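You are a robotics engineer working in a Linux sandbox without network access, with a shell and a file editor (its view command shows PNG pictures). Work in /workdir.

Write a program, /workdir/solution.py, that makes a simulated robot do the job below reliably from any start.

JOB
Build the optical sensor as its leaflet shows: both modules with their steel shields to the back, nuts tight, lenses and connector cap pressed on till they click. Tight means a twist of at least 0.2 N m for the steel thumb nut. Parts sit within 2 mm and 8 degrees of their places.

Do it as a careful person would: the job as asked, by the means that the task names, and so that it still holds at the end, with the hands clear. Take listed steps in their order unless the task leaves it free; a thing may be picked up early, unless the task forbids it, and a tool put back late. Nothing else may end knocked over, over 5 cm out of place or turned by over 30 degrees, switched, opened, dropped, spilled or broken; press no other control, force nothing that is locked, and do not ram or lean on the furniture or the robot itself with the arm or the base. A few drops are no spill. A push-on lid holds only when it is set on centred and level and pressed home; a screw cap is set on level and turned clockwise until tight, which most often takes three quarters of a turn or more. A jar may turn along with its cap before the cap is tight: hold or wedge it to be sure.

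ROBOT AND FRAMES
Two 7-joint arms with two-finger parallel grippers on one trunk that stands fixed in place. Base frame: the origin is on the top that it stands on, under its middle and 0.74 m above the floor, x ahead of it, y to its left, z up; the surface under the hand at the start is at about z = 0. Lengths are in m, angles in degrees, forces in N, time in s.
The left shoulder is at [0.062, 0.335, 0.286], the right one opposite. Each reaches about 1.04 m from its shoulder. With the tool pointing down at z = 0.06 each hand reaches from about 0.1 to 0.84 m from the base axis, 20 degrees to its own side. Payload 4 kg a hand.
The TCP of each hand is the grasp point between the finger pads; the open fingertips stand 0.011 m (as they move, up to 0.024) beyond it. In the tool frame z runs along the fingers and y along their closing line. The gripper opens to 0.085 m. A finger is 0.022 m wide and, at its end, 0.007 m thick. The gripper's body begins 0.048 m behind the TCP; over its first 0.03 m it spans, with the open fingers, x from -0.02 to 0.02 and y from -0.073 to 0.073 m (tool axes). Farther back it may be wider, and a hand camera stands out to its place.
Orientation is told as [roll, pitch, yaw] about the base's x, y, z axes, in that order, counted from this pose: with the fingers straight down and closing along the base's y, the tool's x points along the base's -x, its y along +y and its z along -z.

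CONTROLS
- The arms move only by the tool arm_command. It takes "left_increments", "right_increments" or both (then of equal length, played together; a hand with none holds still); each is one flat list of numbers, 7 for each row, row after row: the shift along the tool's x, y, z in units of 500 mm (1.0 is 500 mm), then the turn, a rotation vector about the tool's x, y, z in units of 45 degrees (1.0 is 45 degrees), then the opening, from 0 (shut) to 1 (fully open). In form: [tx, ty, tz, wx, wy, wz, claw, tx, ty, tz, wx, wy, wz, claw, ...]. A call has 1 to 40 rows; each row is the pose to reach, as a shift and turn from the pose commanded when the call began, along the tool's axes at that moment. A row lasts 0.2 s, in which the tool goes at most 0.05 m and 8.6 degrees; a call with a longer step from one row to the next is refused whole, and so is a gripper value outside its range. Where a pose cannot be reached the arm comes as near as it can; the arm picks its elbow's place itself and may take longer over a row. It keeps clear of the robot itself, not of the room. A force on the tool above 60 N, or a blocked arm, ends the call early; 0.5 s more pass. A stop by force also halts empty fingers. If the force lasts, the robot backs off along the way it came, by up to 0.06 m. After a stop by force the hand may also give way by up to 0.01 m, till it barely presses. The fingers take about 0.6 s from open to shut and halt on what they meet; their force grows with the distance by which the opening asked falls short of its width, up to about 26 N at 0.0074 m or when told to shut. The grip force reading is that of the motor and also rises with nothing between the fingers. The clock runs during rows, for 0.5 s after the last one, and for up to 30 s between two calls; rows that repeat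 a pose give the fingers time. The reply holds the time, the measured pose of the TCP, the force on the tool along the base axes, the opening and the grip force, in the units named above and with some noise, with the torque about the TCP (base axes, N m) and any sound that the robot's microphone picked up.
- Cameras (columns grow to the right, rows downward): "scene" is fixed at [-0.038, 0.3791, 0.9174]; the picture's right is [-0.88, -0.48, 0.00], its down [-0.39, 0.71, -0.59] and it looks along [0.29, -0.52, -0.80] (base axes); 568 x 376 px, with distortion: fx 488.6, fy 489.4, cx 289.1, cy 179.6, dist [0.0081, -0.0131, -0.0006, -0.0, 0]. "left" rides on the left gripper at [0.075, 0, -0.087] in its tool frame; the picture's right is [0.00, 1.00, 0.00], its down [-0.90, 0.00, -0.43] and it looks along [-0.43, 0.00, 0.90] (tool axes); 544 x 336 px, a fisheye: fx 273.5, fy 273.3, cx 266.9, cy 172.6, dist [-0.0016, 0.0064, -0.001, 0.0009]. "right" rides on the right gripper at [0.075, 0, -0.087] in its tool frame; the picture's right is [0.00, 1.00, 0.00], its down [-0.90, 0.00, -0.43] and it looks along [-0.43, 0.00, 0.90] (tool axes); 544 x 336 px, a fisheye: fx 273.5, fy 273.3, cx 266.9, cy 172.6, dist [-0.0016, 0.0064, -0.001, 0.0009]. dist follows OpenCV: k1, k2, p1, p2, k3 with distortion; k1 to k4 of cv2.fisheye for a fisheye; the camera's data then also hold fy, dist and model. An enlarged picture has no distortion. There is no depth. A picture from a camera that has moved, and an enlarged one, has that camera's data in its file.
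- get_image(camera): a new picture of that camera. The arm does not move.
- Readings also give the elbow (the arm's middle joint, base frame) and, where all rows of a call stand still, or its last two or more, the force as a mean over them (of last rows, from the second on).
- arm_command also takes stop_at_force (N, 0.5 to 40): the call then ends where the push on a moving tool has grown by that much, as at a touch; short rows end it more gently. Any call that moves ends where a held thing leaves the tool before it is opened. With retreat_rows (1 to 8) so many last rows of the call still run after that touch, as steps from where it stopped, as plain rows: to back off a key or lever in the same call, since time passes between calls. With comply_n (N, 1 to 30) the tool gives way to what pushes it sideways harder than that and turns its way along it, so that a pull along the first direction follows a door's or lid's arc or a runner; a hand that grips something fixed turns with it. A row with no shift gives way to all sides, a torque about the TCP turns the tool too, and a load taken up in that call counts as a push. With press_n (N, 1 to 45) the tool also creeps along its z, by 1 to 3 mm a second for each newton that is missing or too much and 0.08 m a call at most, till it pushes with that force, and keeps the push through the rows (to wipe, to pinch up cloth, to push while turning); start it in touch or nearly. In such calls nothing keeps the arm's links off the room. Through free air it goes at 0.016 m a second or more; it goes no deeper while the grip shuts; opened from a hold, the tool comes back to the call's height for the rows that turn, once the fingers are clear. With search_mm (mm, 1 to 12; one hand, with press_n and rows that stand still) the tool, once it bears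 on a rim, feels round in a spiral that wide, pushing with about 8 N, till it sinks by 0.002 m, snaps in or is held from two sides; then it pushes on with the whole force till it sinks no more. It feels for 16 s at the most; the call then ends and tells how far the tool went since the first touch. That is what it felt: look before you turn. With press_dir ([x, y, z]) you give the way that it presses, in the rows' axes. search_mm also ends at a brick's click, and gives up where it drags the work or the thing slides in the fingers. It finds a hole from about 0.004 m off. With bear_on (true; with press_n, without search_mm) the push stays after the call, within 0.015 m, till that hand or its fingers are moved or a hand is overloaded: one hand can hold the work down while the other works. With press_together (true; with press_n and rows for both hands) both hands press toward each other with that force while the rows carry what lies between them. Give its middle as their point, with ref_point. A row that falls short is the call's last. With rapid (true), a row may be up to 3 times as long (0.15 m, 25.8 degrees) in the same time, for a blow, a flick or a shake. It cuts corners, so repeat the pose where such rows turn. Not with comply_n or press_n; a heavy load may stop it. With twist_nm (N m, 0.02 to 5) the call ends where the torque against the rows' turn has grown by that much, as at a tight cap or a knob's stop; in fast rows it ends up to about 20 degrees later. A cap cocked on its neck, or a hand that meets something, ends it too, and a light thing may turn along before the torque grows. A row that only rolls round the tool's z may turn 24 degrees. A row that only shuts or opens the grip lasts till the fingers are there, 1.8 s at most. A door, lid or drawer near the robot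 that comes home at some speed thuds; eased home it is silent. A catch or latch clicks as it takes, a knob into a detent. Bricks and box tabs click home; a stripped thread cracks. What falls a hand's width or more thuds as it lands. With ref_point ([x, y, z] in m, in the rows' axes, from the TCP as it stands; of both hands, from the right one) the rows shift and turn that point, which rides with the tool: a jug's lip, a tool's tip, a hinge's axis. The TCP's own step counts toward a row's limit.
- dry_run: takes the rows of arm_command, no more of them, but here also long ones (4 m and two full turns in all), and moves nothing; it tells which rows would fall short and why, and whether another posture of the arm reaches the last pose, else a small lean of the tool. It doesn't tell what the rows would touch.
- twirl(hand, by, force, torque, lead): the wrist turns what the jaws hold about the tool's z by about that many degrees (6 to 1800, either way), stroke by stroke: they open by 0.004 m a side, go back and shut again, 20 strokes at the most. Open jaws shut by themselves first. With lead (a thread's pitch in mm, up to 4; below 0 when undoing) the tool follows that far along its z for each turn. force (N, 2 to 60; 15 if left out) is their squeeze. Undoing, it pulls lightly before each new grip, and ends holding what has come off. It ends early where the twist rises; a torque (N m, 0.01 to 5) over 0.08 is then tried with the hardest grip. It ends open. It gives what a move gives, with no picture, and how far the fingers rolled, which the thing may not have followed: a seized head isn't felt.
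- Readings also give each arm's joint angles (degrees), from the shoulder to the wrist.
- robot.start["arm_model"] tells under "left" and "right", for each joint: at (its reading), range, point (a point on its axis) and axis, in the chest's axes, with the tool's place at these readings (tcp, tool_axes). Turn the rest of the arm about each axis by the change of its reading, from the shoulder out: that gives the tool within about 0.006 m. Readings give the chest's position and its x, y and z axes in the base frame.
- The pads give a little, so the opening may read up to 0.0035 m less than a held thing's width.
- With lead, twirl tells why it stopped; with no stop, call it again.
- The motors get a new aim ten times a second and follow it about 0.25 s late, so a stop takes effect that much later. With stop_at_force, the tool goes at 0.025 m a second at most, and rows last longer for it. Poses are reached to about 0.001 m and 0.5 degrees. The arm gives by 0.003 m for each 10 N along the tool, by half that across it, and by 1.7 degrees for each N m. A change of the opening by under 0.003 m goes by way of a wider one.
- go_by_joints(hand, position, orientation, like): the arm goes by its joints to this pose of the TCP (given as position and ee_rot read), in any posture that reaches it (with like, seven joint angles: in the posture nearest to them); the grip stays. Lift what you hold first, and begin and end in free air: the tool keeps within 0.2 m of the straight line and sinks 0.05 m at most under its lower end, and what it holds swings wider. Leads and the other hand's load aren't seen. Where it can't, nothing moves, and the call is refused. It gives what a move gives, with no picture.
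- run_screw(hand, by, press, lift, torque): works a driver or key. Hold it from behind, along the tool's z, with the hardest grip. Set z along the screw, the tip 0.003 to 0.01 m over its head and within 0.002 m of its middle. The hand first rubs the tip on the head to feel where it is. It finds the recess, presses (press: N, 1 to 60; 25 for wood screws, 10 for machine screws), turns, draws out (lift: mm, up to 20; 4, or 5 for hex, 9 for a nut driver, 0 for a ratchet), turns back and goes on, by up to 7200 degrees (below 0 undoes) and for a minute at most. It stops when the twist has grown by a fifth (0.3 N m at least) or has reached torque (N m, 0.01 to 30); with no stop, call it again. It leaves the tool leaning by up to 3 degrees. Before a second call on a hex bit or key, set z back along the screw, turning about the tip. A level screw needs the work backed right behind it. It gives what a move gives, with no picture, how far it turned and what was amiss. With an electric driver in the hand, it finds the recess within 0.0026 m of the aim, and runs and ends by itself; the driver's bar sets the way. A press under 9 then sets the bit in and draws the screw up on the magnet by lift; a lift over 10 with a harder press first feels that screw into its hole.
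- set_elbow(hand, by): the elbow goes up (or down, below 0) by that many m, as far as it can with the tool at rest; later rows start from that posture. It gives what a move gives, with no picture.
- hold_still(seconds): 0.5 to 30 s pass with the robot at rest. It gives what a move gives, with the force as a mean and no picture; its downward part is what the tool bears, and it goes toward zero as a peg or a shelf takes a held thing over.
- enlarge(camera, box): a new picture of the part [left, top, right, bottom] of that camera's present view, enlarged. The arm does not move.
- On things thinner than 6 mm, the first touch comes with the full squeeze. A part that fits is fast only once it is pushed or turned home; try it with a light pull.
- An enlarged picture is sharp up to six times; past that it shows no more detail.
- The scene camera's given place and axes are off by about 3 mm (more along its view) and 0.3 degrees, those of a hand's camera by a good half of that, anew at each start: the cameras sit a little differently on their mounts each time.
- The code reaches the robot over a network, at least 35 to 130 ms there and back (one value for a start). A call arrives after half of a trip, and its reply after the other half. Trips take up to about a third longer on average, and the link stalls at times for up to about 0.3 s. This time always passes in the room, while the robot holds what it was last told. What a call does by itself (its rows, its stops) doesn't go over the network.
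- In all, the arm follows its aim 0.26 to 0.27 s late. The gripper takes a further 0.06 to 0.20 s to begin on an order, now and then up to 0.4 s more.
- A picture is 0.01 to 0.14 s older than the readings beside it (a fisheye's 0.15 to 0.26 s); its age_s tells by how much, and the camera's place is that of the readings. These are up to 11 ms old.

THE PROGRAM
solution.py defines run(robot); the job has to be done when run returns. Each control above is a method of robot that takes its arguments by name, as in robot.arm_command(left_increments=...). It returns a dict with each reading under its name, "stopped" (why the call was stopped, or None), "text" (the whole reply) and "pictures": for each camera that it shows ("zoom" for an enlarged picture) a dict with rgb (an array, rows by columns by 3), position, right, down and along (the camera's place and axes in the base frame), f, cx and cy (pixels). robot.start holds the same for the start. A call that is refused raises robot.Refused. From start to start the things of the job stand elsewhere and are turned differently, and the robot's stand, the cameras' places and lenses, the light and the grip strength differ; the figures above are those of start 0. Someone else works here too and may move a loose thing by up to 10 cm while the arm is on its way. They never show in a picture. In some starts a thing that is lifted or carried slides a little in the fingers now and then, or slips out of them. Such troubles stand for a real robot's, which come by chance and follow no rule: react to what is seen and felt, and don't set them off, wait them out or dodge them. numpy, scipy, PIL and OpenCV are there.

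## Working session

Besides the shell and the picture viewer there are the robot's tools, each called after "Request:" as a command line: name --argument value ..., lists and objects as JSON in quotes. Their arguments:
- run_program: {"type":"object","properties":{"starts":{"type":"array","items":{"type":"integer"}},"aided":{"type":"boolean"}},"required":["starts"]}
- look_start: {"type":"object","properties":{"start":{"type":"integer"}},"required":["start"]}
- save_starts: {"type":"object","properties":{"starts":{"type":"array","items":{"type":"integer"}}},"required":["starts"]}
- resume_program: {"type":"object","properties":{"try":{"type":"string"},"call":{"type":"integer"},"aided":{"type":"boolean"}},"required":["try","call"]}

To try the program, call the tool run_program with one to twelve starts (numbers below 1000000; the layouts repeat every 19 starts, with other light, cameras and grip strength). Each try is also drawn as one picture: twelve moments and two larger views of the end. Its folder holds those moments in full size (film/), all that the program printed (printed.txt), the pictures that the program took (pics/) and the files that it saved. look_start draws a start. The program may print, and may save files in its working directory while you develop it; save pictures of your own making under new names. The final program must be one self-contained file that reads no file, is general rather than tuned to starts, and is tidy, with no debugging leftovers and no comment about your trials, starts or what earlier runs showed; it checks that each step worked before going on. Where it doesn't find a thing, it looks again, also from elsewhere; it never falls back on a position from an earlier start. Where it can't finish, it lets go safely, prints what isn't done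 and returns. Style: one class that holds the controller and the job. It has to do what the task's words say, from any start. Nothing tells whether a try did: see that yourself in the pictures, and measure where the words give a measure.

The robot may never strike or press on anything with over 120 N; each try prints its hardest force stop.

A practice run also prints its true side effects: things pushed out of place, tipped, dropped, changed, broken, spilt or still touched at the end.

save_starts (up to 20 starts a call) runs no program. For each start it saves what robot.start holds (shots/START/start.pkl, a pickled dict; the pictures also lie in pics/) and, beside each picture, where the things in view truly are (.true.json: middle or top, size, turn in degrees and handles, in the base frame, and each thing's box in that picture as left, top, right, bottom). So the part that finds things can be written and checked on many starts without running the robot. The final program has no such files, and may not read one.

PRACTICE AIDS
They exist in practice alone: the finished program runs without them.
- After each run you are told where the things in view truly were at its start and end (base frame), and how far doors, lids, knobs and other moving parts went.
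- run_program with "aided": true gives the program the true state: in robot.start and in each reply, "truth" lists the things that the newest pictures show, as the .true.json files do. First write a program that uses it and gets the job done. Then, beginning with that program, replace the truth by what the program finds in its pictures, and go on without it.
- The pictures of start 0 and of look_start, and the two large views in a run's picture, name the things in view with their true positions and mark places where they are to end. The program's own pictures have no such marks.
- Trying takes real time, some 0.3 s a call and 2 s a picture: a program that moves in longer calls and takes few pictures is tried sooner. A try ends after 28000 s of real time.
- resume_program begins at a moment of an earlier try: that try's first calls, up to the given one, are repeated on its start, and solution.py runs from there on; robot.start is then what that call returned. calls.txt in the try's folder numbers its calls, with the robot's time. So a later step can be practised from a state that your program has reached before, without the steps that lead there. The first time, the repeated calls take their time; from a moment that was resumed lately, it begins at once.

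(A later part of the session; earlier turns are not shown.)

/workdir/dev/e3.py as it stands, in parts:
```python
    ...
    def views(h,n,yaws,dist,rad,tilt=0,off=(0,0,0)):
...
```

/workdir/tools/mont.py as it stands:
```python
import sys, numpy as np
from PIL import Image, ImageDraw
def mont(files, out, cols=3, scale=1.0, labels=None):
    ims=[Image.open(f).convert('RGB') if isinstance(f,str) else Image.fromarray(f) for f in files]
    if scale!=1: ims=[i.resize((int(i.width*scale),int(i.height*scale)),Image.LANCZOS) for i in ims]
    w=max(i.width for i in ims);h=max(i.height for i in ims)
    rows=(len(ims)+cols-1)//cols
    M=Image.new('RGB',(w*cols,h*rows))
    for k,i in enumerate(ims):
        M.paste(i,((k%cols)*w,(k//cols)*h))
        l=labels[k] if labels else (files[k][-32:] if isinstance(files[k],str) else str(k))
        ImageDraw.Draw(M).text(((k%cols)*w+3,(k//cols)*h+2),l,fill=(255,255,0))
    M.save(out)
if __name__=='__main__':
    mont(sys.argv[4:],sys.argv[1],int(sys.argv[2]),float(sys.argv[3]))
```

View /workdir/out/m1.png

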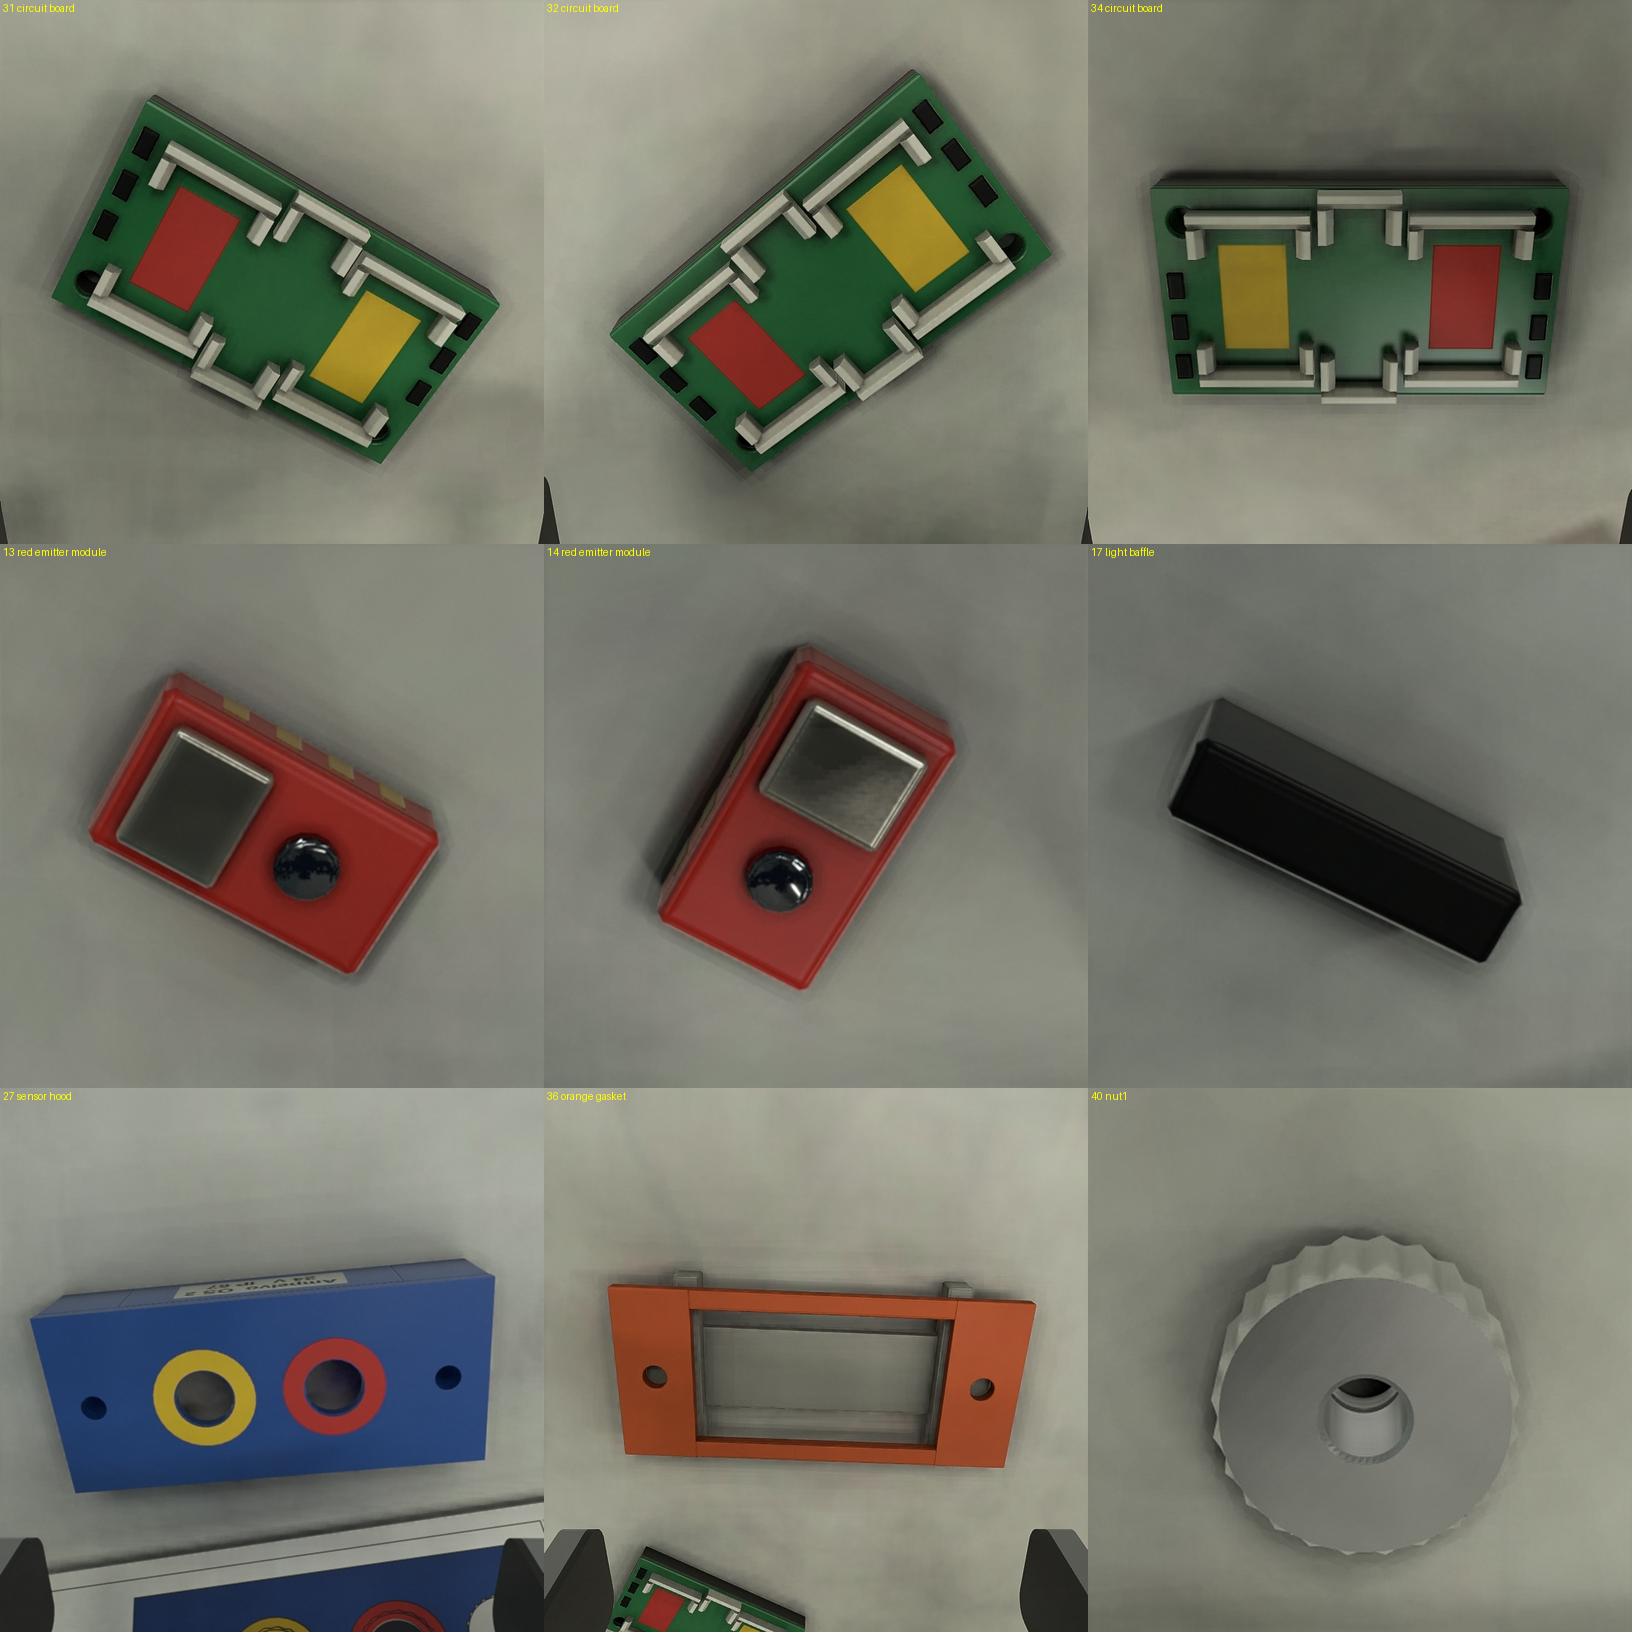

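```bash
cd /workdir; cat > dev/geo.py <<'E'
import numpy as np, cv2, pickle, sys
from scipy.spatial.transform import Rotation as Rot
from scipy.optimize import least_squares
sys.path.insert(0,'/workdir/tools')
from mont import mont
np.set_printoptions(precision=3,suppress=True,linewidth=200)
def T6(v):
    T=np.eye(4); T[:3,:3]=Rot.from_rotvec(v[3:6]).as_matrix(); T[:3,3]=v[:3]; return T
def flat(x,y,z,yaw): return T6(np.array([x,y,z,0,0,np.radians(yaw)]))
def camT(p):
    A=np.c_[p['right'],p['down'],p['along']]; u,_,vt=np.linalg.svd(A)
    T=np.eye(4); T[:3,:3]=u@vt; T[:3,3]=p['position']; return T
def app(T,X): return X@T[:3,:3].T+T[:3,3]
def proj(p,C,X):
    c=(X-C[:3,3])@C[:3,:3]; return c[:,:2]/c[:,2:]*p['f']+[p['cx'],p['cy']]
def box(x0,x1,y0,y1,z0,z1=None):
    return np.array([(x,y,z) for z in ([z0] if z1 is None else [z0,z1]) for x in (x0,x1) for y in (y0,y1)])/1000.
def rbox(x0,x1,y0,y1,z0,z1,b):
    return np.vstack([box(x0,x1,y0+b,y1-b,z0+b,z1-b),box(x0+b,x1-b,y0,y1,z0+b,z1-b),box(x0+b,x1-b,y0+b,y1-b,z0,z1)])
def cyl(x,y,*rz):
    a=np.linspace(0,2*np.pi,48,endpoint=False)
    return np.vstack([np.c_[x+r*np.cos(a),y+r*np.sin(a),z+0*a] for r,z in rz])/1000.
def cues(rgb,wb=None):
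    I=cv2.GaussianBlur(rgb.astype(np.float32),(0,0),0.8)
    if wb is None:
        s=I[::4,::4].reshape(-1,3); s=s[(s.max(1)-s.min(1)<0.3*s.max(1))&(s.max(1)>60)]; wb=np.median(s/s.mean(1,keepdims=True),0)
    I=I/wb.astype(np.float32); R,G,B=I.transpose(2,0,1); S=R+G+B+30
    return dict(blue=(B-R)/S*3,red=(R-G)/S*2.2,yellow=(G-B)/S*3,green=(G-R)/S*3,warm=(R-B)/S*2.2,dark=-np.log(S)*0.7,lum=S/np.median(S)*2)
def outline(V,T,p,C,step=5):
    uv=proj(p,C,app(T,V)); h=cv2.convexHull(uv.astype(np.float32),returnPoints=False)[:,0]
    a,b=h,np.roll(h,-1); d=uv[b]-uv[a]; L=np.hypot(*d.T); cum=np.r_[0,np.cumsum(L)]
    s=np.arange(step/2,cum[-1],step); k=np.searchsorted(cum,s)-1; t=(s-cum[k])/L[k]
    n=np.c_[d[k,1],-d[k,0]]/L[k,None]
    if np.sum(n*(uv[a[k]]-uv.mean(0)))<0: n=-n
    return a[k],b[k],t[:,None],n
def search(img,uv,n,rng,sign):
    s=np.arange(-rng-1,rng+1.01,0.5); P=(uv[:,None]+n[:,None]*s[None,:,None]).astype(np.float32)
    v=cv2.remap(img,P[...,0],P[...,1],cv2.INTER_LINEAR,borderMode=cv2.BORDER_CONSTANT,borderValue=np.nan)
    g=np.nan_to_num(v[:,:-4]-v[:,4:]); g=np.abs(g) if sign==0 else g*sign; s=s[2:-2]
    k=np.clip(np.argmax(g*np.exp(-0.5*(s/rng)**2),1),1,len(s)-2); i=np.arange(len(k))
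    for _ in range(3):
        k=np.clip(k+(g[i,k+1]>g[i,k]).astype(int)-(g[i,k-1]>g[i,k]),1,len(s)-2)
    a,b,c=g[i,k-1],g[i,k],g[i,k+1]; off=np.clip(0.5*(a-c)/np.minimum(a-2*b+c,-1e-6),-1,1)
    return s[k]+0.5*off,b
def bundle(views,shapes,params,free,rngs=(12,8,5,3,2,2),thr=0.08,show=None,cols=3,verbose=True):
    """shapes(P)-> list of (V,cue,sign); P has x,y,z,yaw and camera corr c0..c5 (mm, deg)"""
    P=dict(params); Cs=[camT(v['pic']) for v in views]; Q=[cues(v['pic']['rgb']) for v in views]
    def pose(P): return T6(np.r_[P['x'],P['y'],P['z'],0,0,0]/1000)@T6(np.radians([0,0,0,P.get('rx',0),P.get('ry',0),0]))@flat(0,0,0,P['yaw'])
    def corr(P): return T6(np.r_[[P['c%d'%i]/1000 for i in range(3)],np.radians([P['c%d'%i] for i in range(3,6)])])
    def pic(P,v): p=v['pic']; return dict(f=p['f']*(1+P.get('df',0)/100),cx=p['cx']+P.get('du',0),cy=p['cy']+P.get('dv',0))
    for rng in rngs:
        obs=[];S=shapes(P);T=pose(P)
        for j,v in enumerate(views):
            C=Cs[j]@corr(P); p=pic(P,v)
            for k,(V,cue,sg) in enumerate(S):
                a,b,t,n=outline(V,T,p,C); uv=proj(p,C,app(T,V[a]*(1-t)+V[b]*t))
                if not len(uv): continue
                d,g=search(Q[j][cue],uv,n,rng*max(1,p['f']/800),sg); m=g>thr
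                obs.append((j,k,a[m],b[m],t[m],n[m],(uv+n*d[:,None])[m]))
        def res(x,split=False):
            Pn={**P,**dict(zip(free,x))};S=shapes(Pn);T=pose(Pn);K=corr(Pn);CC=[c@K for c in Cs]
            r=[np.sum((proj(pic(Pn,views[j]),CC[j],app(T,S[k][0][a]*(1-t)+S[k][0][b]*t))-q)*n,1) for j,k,a,b,t,n,q in obs]
            return r if split else np.r_[np.concatenate(r),(x-x0)*0.02]
        x0=np.array([P[k] for k in free],float)
        o=least_squares(res,x0,loss='cauchy',f_scale=max(0.5,rng/5),max_nfev=12,diff_step=None)
        P.update(zip(free,o.x))
    r=res(o.x,True)
    if verbose:
        print({k:round(float(P[k]),2) for k in free})
        print('per view mad',np.array([np.median(np.abs(np.concatenate([q for q,ob in zip(r,obs) if ob[0]==j]))) for j in range(len(views))]))
    if show:
        ims=[];S=shapes(P);T=pose(P)
        for j in show:
            im=cv2.resize(views[j]['pic']['rgb'],None,fx=1.5,fy=1.5,interpolation=cv2.INTER_CUBIC);C=Cs[j]@corr(P);p=pic(P,views[j])
            for V,cue,sg in S:
                a,b,t,n=outline(V,T,p,C,3); uv=proj(p,C,app(T,V[a]*(1-t)+V[b]*t))
                for u in np.round((uv+0.5)*1.5-0.5).astype(int):
                    if 0<=u[0]<im.shape[1] and 0<=u[1]<im.shape[0]: im[u[1],u[0]]=(0,255,255)
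            ims.append(im)
        mont(ims,'/workdir/out/m1.png',cols)
    return P
def rectify(v,P,z,ext,ppm=10):
    T=flat(P['x']/1000,P['y']/1000,P['z']/1000,P['yaw']);K=T6(np.r_[[P['c%d'%i]/1000 for i in range(3)],np.radians([P['c%d'%i] for i in range(3,6)])])
    xs=np.arange(ext[0],ext[1],1/ppm);ys=np.arange(ext[3],ext[2],-1/ppm);X,Y=np.meshgrid(xs,ys)
    uv=proj(v['pic'],camT(v['pic'])@K,app(T,np.c_[X.ravel(),Y.ravel(),z+0*X.ravel()]/1000)).astype(np.float32).reshape(*X.shape,2)
    im=cv2.remap(v['pic']['rgb'],uv[...,0],uv[...,1],cv2.INTER_CUBIC)
    for x in range(int(np.ceil(ext[0]/5))*5,int(ext[1]),5):
        for y in range(int(np.ceil(ext[2]/5))*5,int(ext[3]),5):
            cv2.circle(im,(int((x-ext[0])*ppm),int((ext[3]-y)*ppm)),2 if x%10==0 and y%10==0 else 1,(0,255,255) if x and y else (255,0,255),-1)
    return im
Z={'c%d'%i:0. for i in range(6)}; CAL=list(Z)
def guess(v,name):
    t=[t for t in v['truth'] if t['name']==name][0]; return dict(x=t['centre'][0]*1000,y=t['centre'][1]*1000,z=0.,yaw=t['yaw'])
E
cat > dev/g1.py <<'E'
from geo import *
L=pickle.load(open('/workdir/runs/006_start9/e3.pkl','rb'))
P={**Z,**guess(L[0],'sensor base')}
P['x']-=19.5*np.cos(np.radians(P['yaw']));P['y']-=19.5*np.sin(np.radians(P['yaw']))
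P.update(L=64,W=28,H=8,tl=103,tw=15,th=6,pl=35,pw=19,ph=10,b=0.8)
def sh(P):
    return [(rbox(-P['L'],P['L'],-P['W'],P['W'],0,P['H'],P['b']),'blue',1),(rbox(50,P['tl'],-P['tw'],P['tw'],0,P['th'],P['b']),'blue',1),(box(-P['pl'],P['pl'],-P['pw'],P['pw'],P['ph']),'blue',-1)]
V=L[:13]
P=bundle(V,sh,P,['x','y','yaw']+CAL+['pl','pw','ph'])
P=bundle(V,sh,P,['x','y','z','yaw']+CAL+'L W H tl tw th pl pw ph'.split(),rngs=(5,3,2,2),show=[0,11,7,8],cols=2)
pickle.dump(P,open('/workdir/out/Pbase.pkl','wb'))
E
cd dev; time python3 g1.py
```

```text
{'x': 252.59, 'y': -174.44, 'yaw': -94.32, 'c0': -0.08, 'c1': -1.51, 'c2': -5.03, 'c3': -0.46, 'c4': 0.3, 'c5': 0.13, 'pl': 34.39, 'pw': 19.66, 'ph': 10.31}
per view mad [0.466 0.362 0.775 0.381 0.288 0.514 0.847 1.728 0.456 0.343 0.271 1.123 0.924]
{'x': 252.51, 'y': -175.05, 'z': 5.0, 'yaw': -94.29, 'c0': 0.68, 'c1': -1.34, 'c2': -0.19, 'c3': -0.33, 'c4': 0.1, 'c5': 0.06, 'L': 63.65, 'W': 27.78, 'H': 2.67, 'tl': 102.74, 'tw': 14.78, 'th': 2.34, 'pl': 34.93, 'pw': 19.09, 'ph': 6.33}
per view mad [0.512 0.31  0.297 0.173 0.278 0.385 0.468 0.257 0.237 0.153 0.214 0.428 0.422]
real	0m10.548s
user	0m14.619s
sys	0m0.688s
```

View /workdir/out/m1.png

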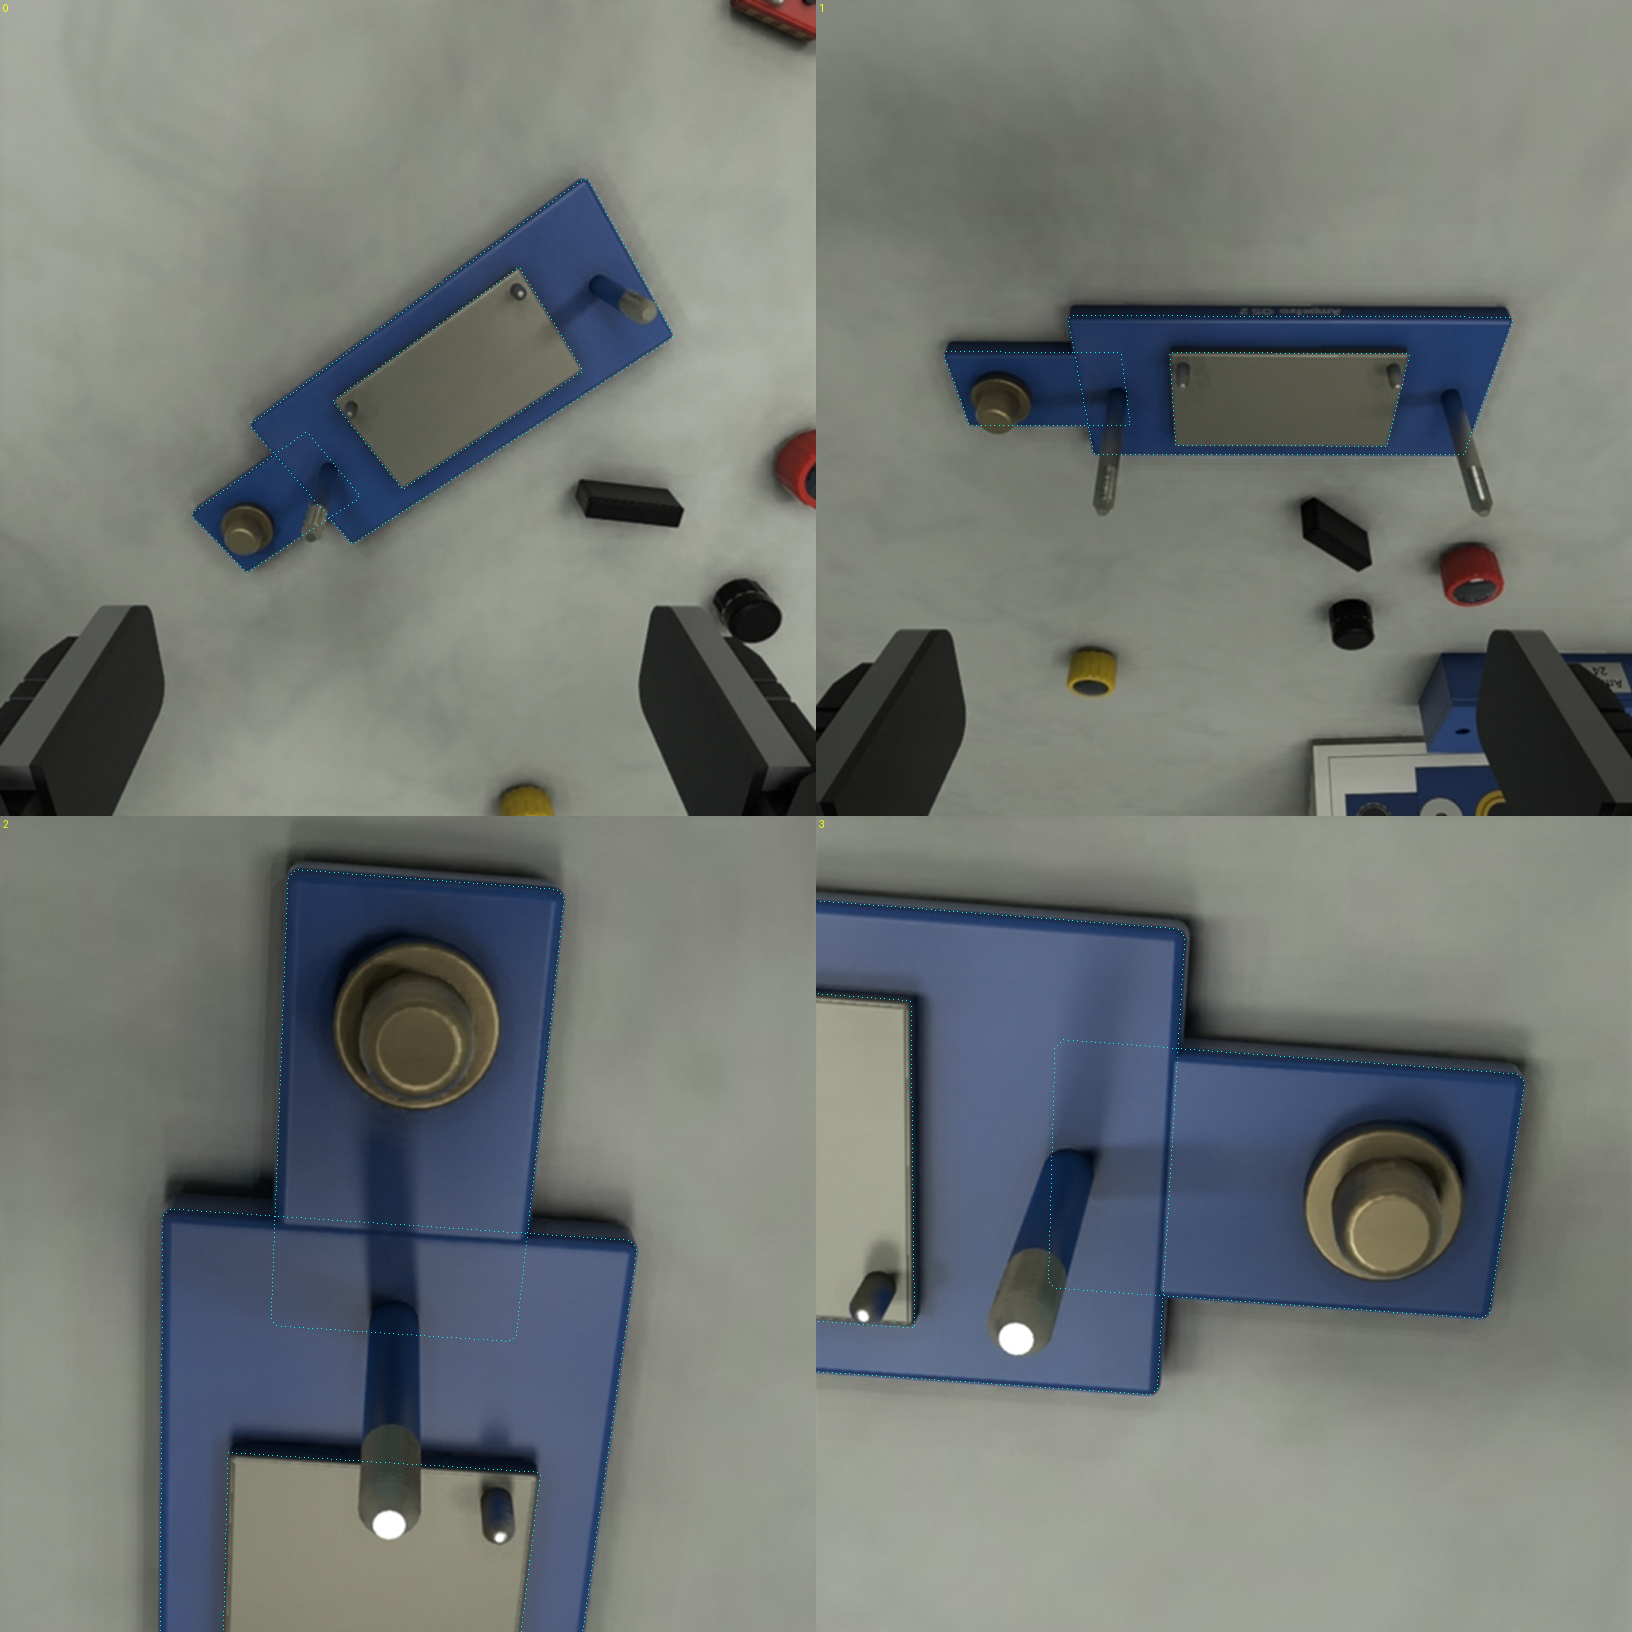

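```bash
cd /workdir; cat > dev/g2.py <<'E'
from geo import *
L=pickle.load(open('/workdir/runs/006_start9/e3.pkl','rb'))
PB=pickle.load(open('/workdir/out/Pbase.pkl','rb'))
K={k:PB[k] for k in CAL}
P={**K,**guess(L[27],'sensor hood')}
P.update(L=64,W=28,H=30,rx0=18,ro=14,ri=8,sx=52,sr=3.7)
def sh(P):
    return [(cyl(-P['rx0'],0,(P['ro'],P['H'])),'warm',1),(cyl(P['rx0'],0,(P['ro'],P['H'])),'warm',1),(cyl(-P['rx0'],0,(P['ri'],P['H'])),'warm',-1),(cyl(P['rx0'],0,(P['ri'],P['H'])),'warm',-1),
      (box(-P['L'],P['L'],-P['W'],P['W'],P['H']),'lum',0),(cyl(-P['sx'],0,(P['sr'],P['H'])),'dark',1),(cyl(P['sx'],0,(P['sr'],P['H'])),'dark',1)]
V=L[27:31]
P=bundle(V,sh,P,['x','y','yaw','rx0','ro','ri','sx','sr'])
P=bundle(V,sh,P,['x','y','z','yaw']+'rx0 ro ri sx sr L W'.split(),rngs=(3,2,2))
P=bundle(V,sh,P,['x','y','z','yaw']+CAL+'rx0 ro ri sx sr L W'.split(),rngs=(3,2,2))
PH=P
P={**Z,**guess(L[31],'circuit board')}
P.update(L=36,W=20,H=5,px=19,pw=5.5,pl=9.5)
def shb(P):
    return [(box(-P['px']-P['pw'],-P['px']+P['pw'],-P['pl'],P['pl'],P['H']),'warm',1),(box(P['px']-P['pw'],P['px']+P['pw'],-P['pl'],P['pl'],P['H']),'warm',1),(box(-P['L'],P['L'],-P['W'],P['W'],P['H']),'green',1)]
V=L[31:36]
P=bundle(V,shb,P,['x','y','yaw','c0','c1','px','pw','pl'],rngs=(20,12,8,5))
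P=bundle(V,shb,P,['x','y','z','yaw']+CAL+'px pw pl L W'.split(),rngs=(5,3,2,2))
pickle.dump(P,open('/workdir/out/Pboard.pkl','wb'))
mont([rectify(L[34],P,5,(-40,40,-24,24)),rectify(L[31],P,5,(-40,40,-24,24)),rectify(L[34],P,10,(-40,40,-24,24)),rectify(L[31],P,10,(-40,40,-24,24)),rectify(L[34],P,12,(-40,40,-24,24)),rectify(L[31],P,12,(-40,40,-24,24))],'/workdir/out/m1.png',2)
E
cd dev; time python3 g2.py
```

```text
{'x': 467.51, 'y': -35.78, 'yaw': -94.67, 'rx0': 19.06, 'ro': 15.14, 'ri': 8.86, 'sx': 52.02, 'sr': 3.62}
per view mad [0.398 0.264 0.471 0.3  ]
{'x': 467.54, 'y': -35.78, 'z': -0.16, 'yaw': -94.66, 'rx0': 19.06, 'ro': 15.14, 'ri': 8.88, 'sx': 52.04, 'sr': 3.63, 'L': 64.06, 'W': 28.01}
per view mad [0.326 0.325 0.327 0.361]
{'x': 467.65, 'y': -35.75, 'z': 29.05, 'yaw': -94.1, 'c0': 0.71, 'c1': 10.92, 'c2': -4.22, 'c3': 0.04, 'c4': 0.13, 'c5': -0.53, 'rx0': 16.74, 'ro': 13.31, 'ri': 7.82, 'sx': 45.75, 'sr': 3.2, 'L': 56.29, 'W': 24.62}
per view mad [0.224 0.195 0.227 0.25 ]
{'x': 413.21, 'y': 176.38, 'yaw': 69.98, 'c0': -0.39, 'c1': -2.4, 'px': 19.11, 'pw': 6.14, 'pl': 10.18}
per view mad [0.375 0.454 0.599 0.336 0.663]
{'x': 413.2, 'y': 176.41, 'z': 4.99, 'yaw': 70.59, 'c0': -0.46, 'c1': 0.59, 'c2': -4.28, 'c3': 0.34, 'c4': 0.08, 'c5': -0.61, 'px': 19.08, 'pw': 6.13, 'pl': 10.16, 'L': 36.04, 'W': 20.01}
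per view mad [0.264 0.319 0.414 0.29  0.674]
real	0m8.111s
user	0m12.615s
sys	0m0.384s
```

View /workdir/out/m1.png

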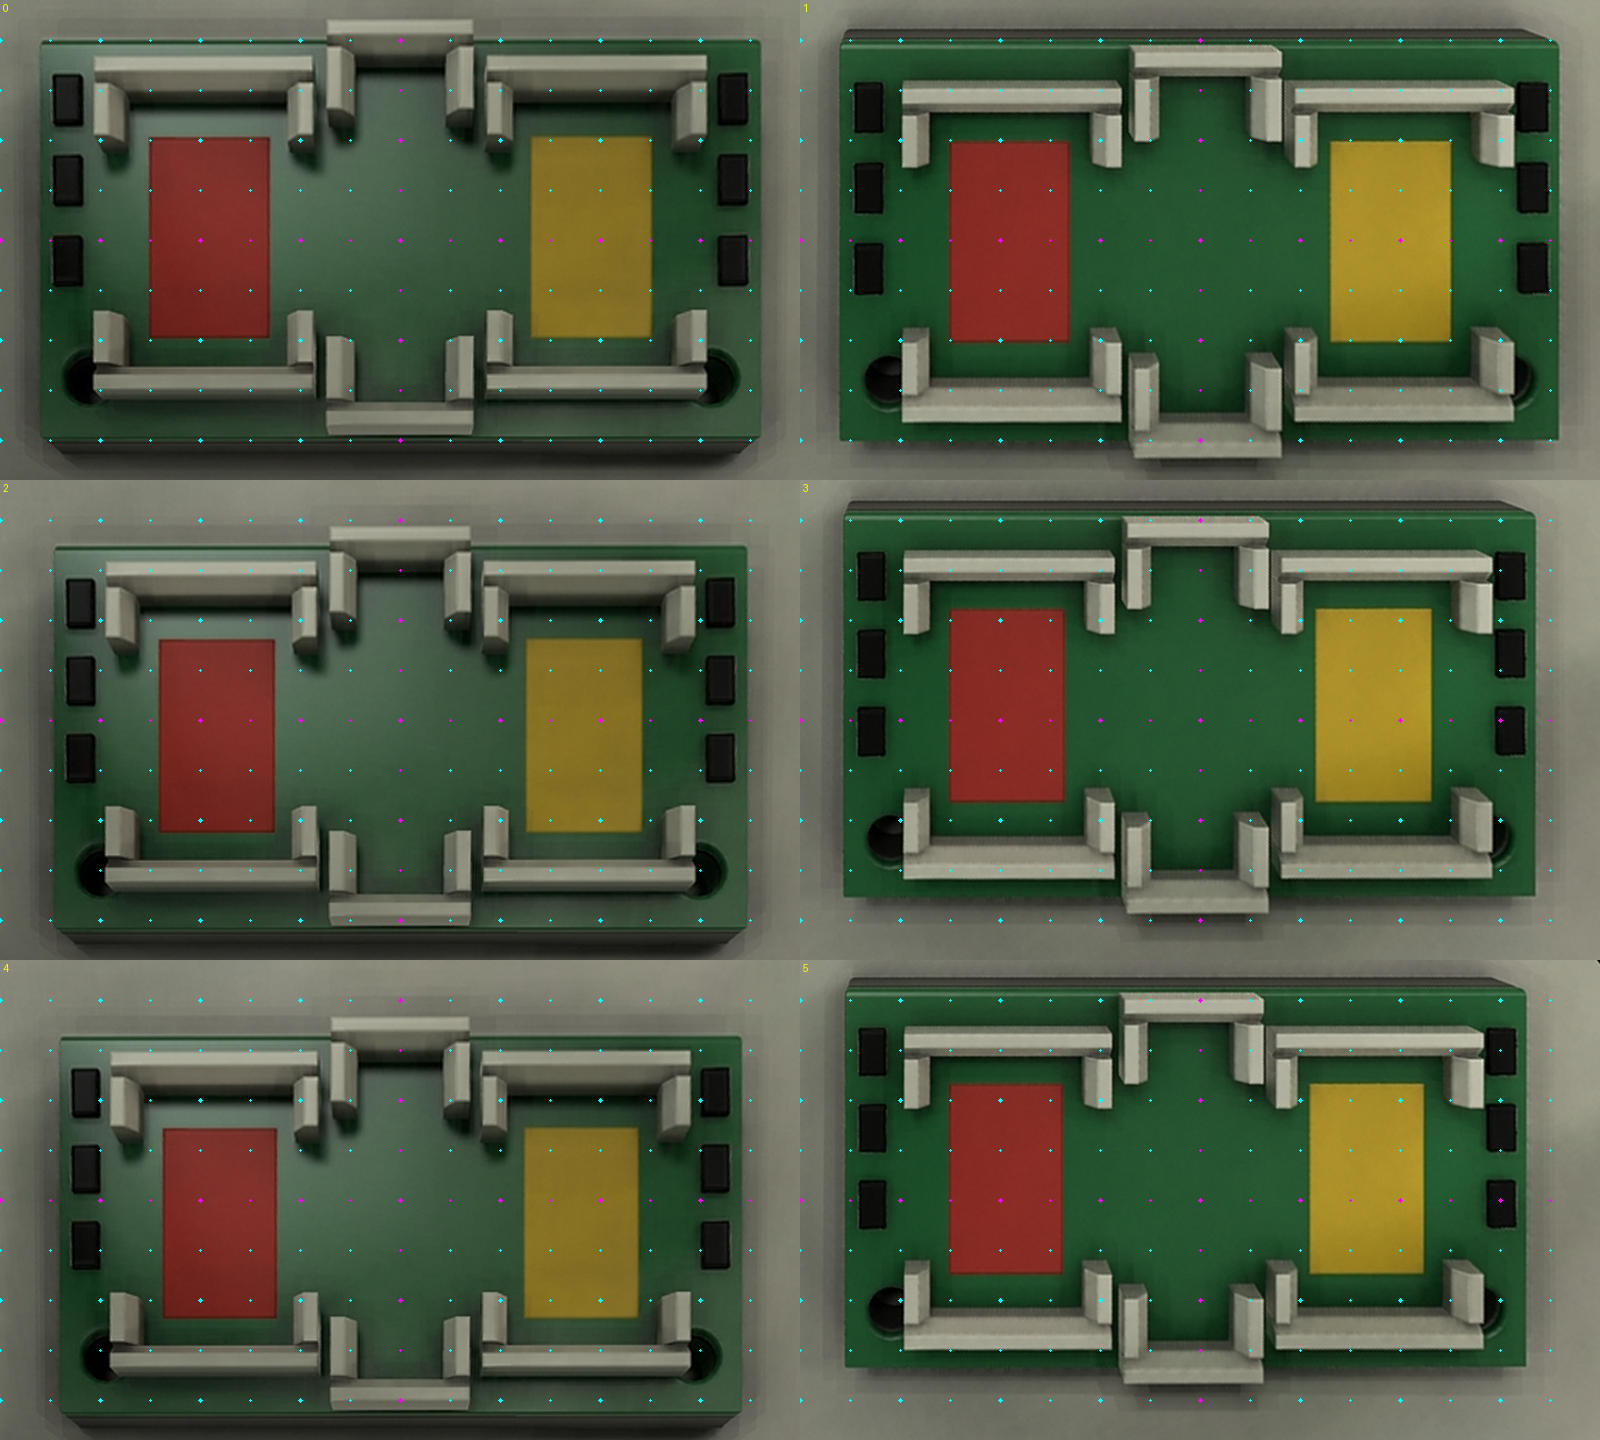

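```bash
cd /workdir; cat > dev/g3.py <<'E'
from geo import *
L=pickle.load(open('/workdir/runs/006_start9/e3.pkl','rb'))
P=pickle.load(open('/workdir/out/Pbase.pkl','rb'))
P.update(z=0,H=8,h0=5,th=7.5,ph=11.3,cx=89,fr=10,fz=10,tr=5.5,tz=20,sz=56,sr=1.8,sx=52,px=31,py=-14,pz=19,pr=1,b=1)
def sh(P):
    return [(rbox(-P['L'],P['L'],-P['W'],P['W'],P['h0'],P['H'],P['b']),'blue',1),(rbox(50,P['tl'],-P['tw'],P['tw'],P['h0'],P['th'],P['b']),'blue',1),(box(-P['pl'],P['pl'],-P['pw'],P['pw'],P['ph']),'blue',-1),
     (cyl(P['cx'],0,(P['fr'],P['fz'])),'blue',-1)]
V=L[:13]
P=bundle(V,sh,P,['x','y','yaw']+CAL+'L W H h0 tl tw th pl pw ph cx fr fz'.split(),rngs=(8,5,3,2,2))
pickle.dump(P,open('/workdir/out/Pbase2.pkl','wb'))
K=T6(np.r_[[P['c%d'%i]/1000 for i in range(3)],np.radians([P['c%d'%i] for i in range(3,6)])]);T=flat(P['x']/1000,P['y']/1000,0,P['yaw'])
def tri(name,obs):
    o=least_squares(lambda X:np.concatenate([proj(L[j]['pic'],camT(L[j]['pic'])@K,app(T,X[None]/1000))[0]-uv for j,uv in obs]),[0,0,10.]);print(name,o.x,np.abs(o.fun).max())
tri('stud+',[(6,(395,867-544)),(7,(803-544,1016-544)),(8,(1221-1088,892-544))])
tri('pin+',[(6,(486,660-544)),(7,(877-544,1024-544)),(8,(1119-1088,877-544))])
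tri('conn',[(6,(156,838-544)),(7,(823-544,699-544)),(8,(1473-1088,820-544))])
def side(v,y,ext,ppm=8):
    xs=np.arange(ext[0],ext[1],1/ppm);zs=np.arange(ext[3],ext[2],-1/ppm);X,Zz=np.meshgrid(xs,zs)
    uv=proj(v['pic'],camT(v['pic'])@K,app(T,np.c_[X.ravel(),y+0*X.ravel(),Zz.ravel()]/1000)).astype(np.float32).reshape(*X.shape,2)
    return cv2.remap(v['pic']['rgb'],uv[...,0],uv[...,1],cv2.INTER_CUBIC)
KK={k:P[k] for k in CAL}
Q={**KK,**guess(L[13],'red emitter module')}; Q.update(a=7.5,l=13,H=8,h0=4,b=0.7,sw=5.5,s0=2.5,s1=11.5,sz=9,dy=-3.5,dr=2.7,dz=8)
def shm(P): return [(rbox(-P['a'],P['a'],-P['l'],P['l'],P['h0'],P['H'],P['b']),'red',1),(box(-P['sw'],P['sw'],P['s0'],P['s1'],P['sz']),'red',-1),(cyl(0,P['dy'],(P['dr'],P['dz'])),'red',-1)]
Q=bundle(L[13:17],shm,Q,'x y yaw sw s0 s1 dy'.split(),rngs=(10,6,4))
Q=bundle(L[13:17],shm,Q,'x y yaw a l H h0 sw s0 s1 sz dy dr dz'.split(),rngs=(4,3,2,1),show=[0,1])
import shutil; shutil.copy('/workdir/out/m1.png','/workdir/out/m2.png')
Q={**KK,**guess(L[17],'light baffle')}; Q.update(a=4,l=16.5,H=17,h0=0,b=0.7)
def shf(P): return [(rbox(-P['a'],P['a'],-P['l'],P['l'],P['h0'],P['H'],P['b']),'dark',1)]
Q=bundle(L[17:21],shf,Q,'x y yaw'.split(),rngs=(10,6,4))
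Q=bundle(L[17:21],shf,Q,'x y yaw a l H h0'.split(),rngs=(4,3,2,1))
mont([L[i]['pic']['rgb'] for i in (21,22,24,25)],'/workdir/out/m1.png',2)
E
cd dev; time python3 g3.py
```

```text
{'x': 252.51, 'y': -175.05, 'yaw': -94.29, 'c0': 0.7, 'c1': -1.3, 'c2': -0.16, 'c3': -0.31, 'c4': 0.1, 'c5': 0.06, 'L': 63.68, 'W': 27.79, 'H': 7.76, 'h0': 4.75, 'tl': 102.76, 'tw': 14.8, 'th': 7.4, 'pl': 34.93, 'pw': 19.09, 'ph': 11.26, 'cx': 88.04, 'fr': 9.1, 'fz': 11.35}
per view mad [0.527 0.297 0.289 0.182 0.272 0.396 0.43  0.271 0.237 0.148 0.21  0.429 0.442]
stud+ [51.787  0.081 55.145] 0.6231746214593841
pin+ [ 30.653 -14.204  19.955] 1.1395655928075428
conn [88.084 -0.061 19.665] 2.5640778326352347
{'x': 227.27, 'y': -43.13, 'yaw': 120.75, 'sw': 5.12, 's0': 2.37, 's1': 11.48, 'dy': -3.82}
per view mad [1.342 3.668 3.039 4.404]
{'x': 227.26, 'y': -43.28, 'yaw': 120.59, 'a': 7.23, 'l': 12.81, 'H': 5.86, 'h0': 3.7, 'sw': 5.72, 's0': 2.06, 's1': 11.23, 'sz': 6.89, 'dy': -4.03, 'dr': 2.78, 'dz': 6.79}
per view mad [1.3   0.529 1.003 0.223]
{'x': 323.7, 'y': -155.51, 'yaw': 132.82}
per view mad [5.623 5.084 0.965 2.319]
{'x': 324.23, 'y': -155.52, 'yaw': 133.05, 'a': 3.88, 'l': 16.52, 'H': 14.44, 'h0': -1.9}
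per view mad [0.202 1.569 0.227 0.426]
real	0m11.981s
user	0m16.409s
sys	0m0.392s
```

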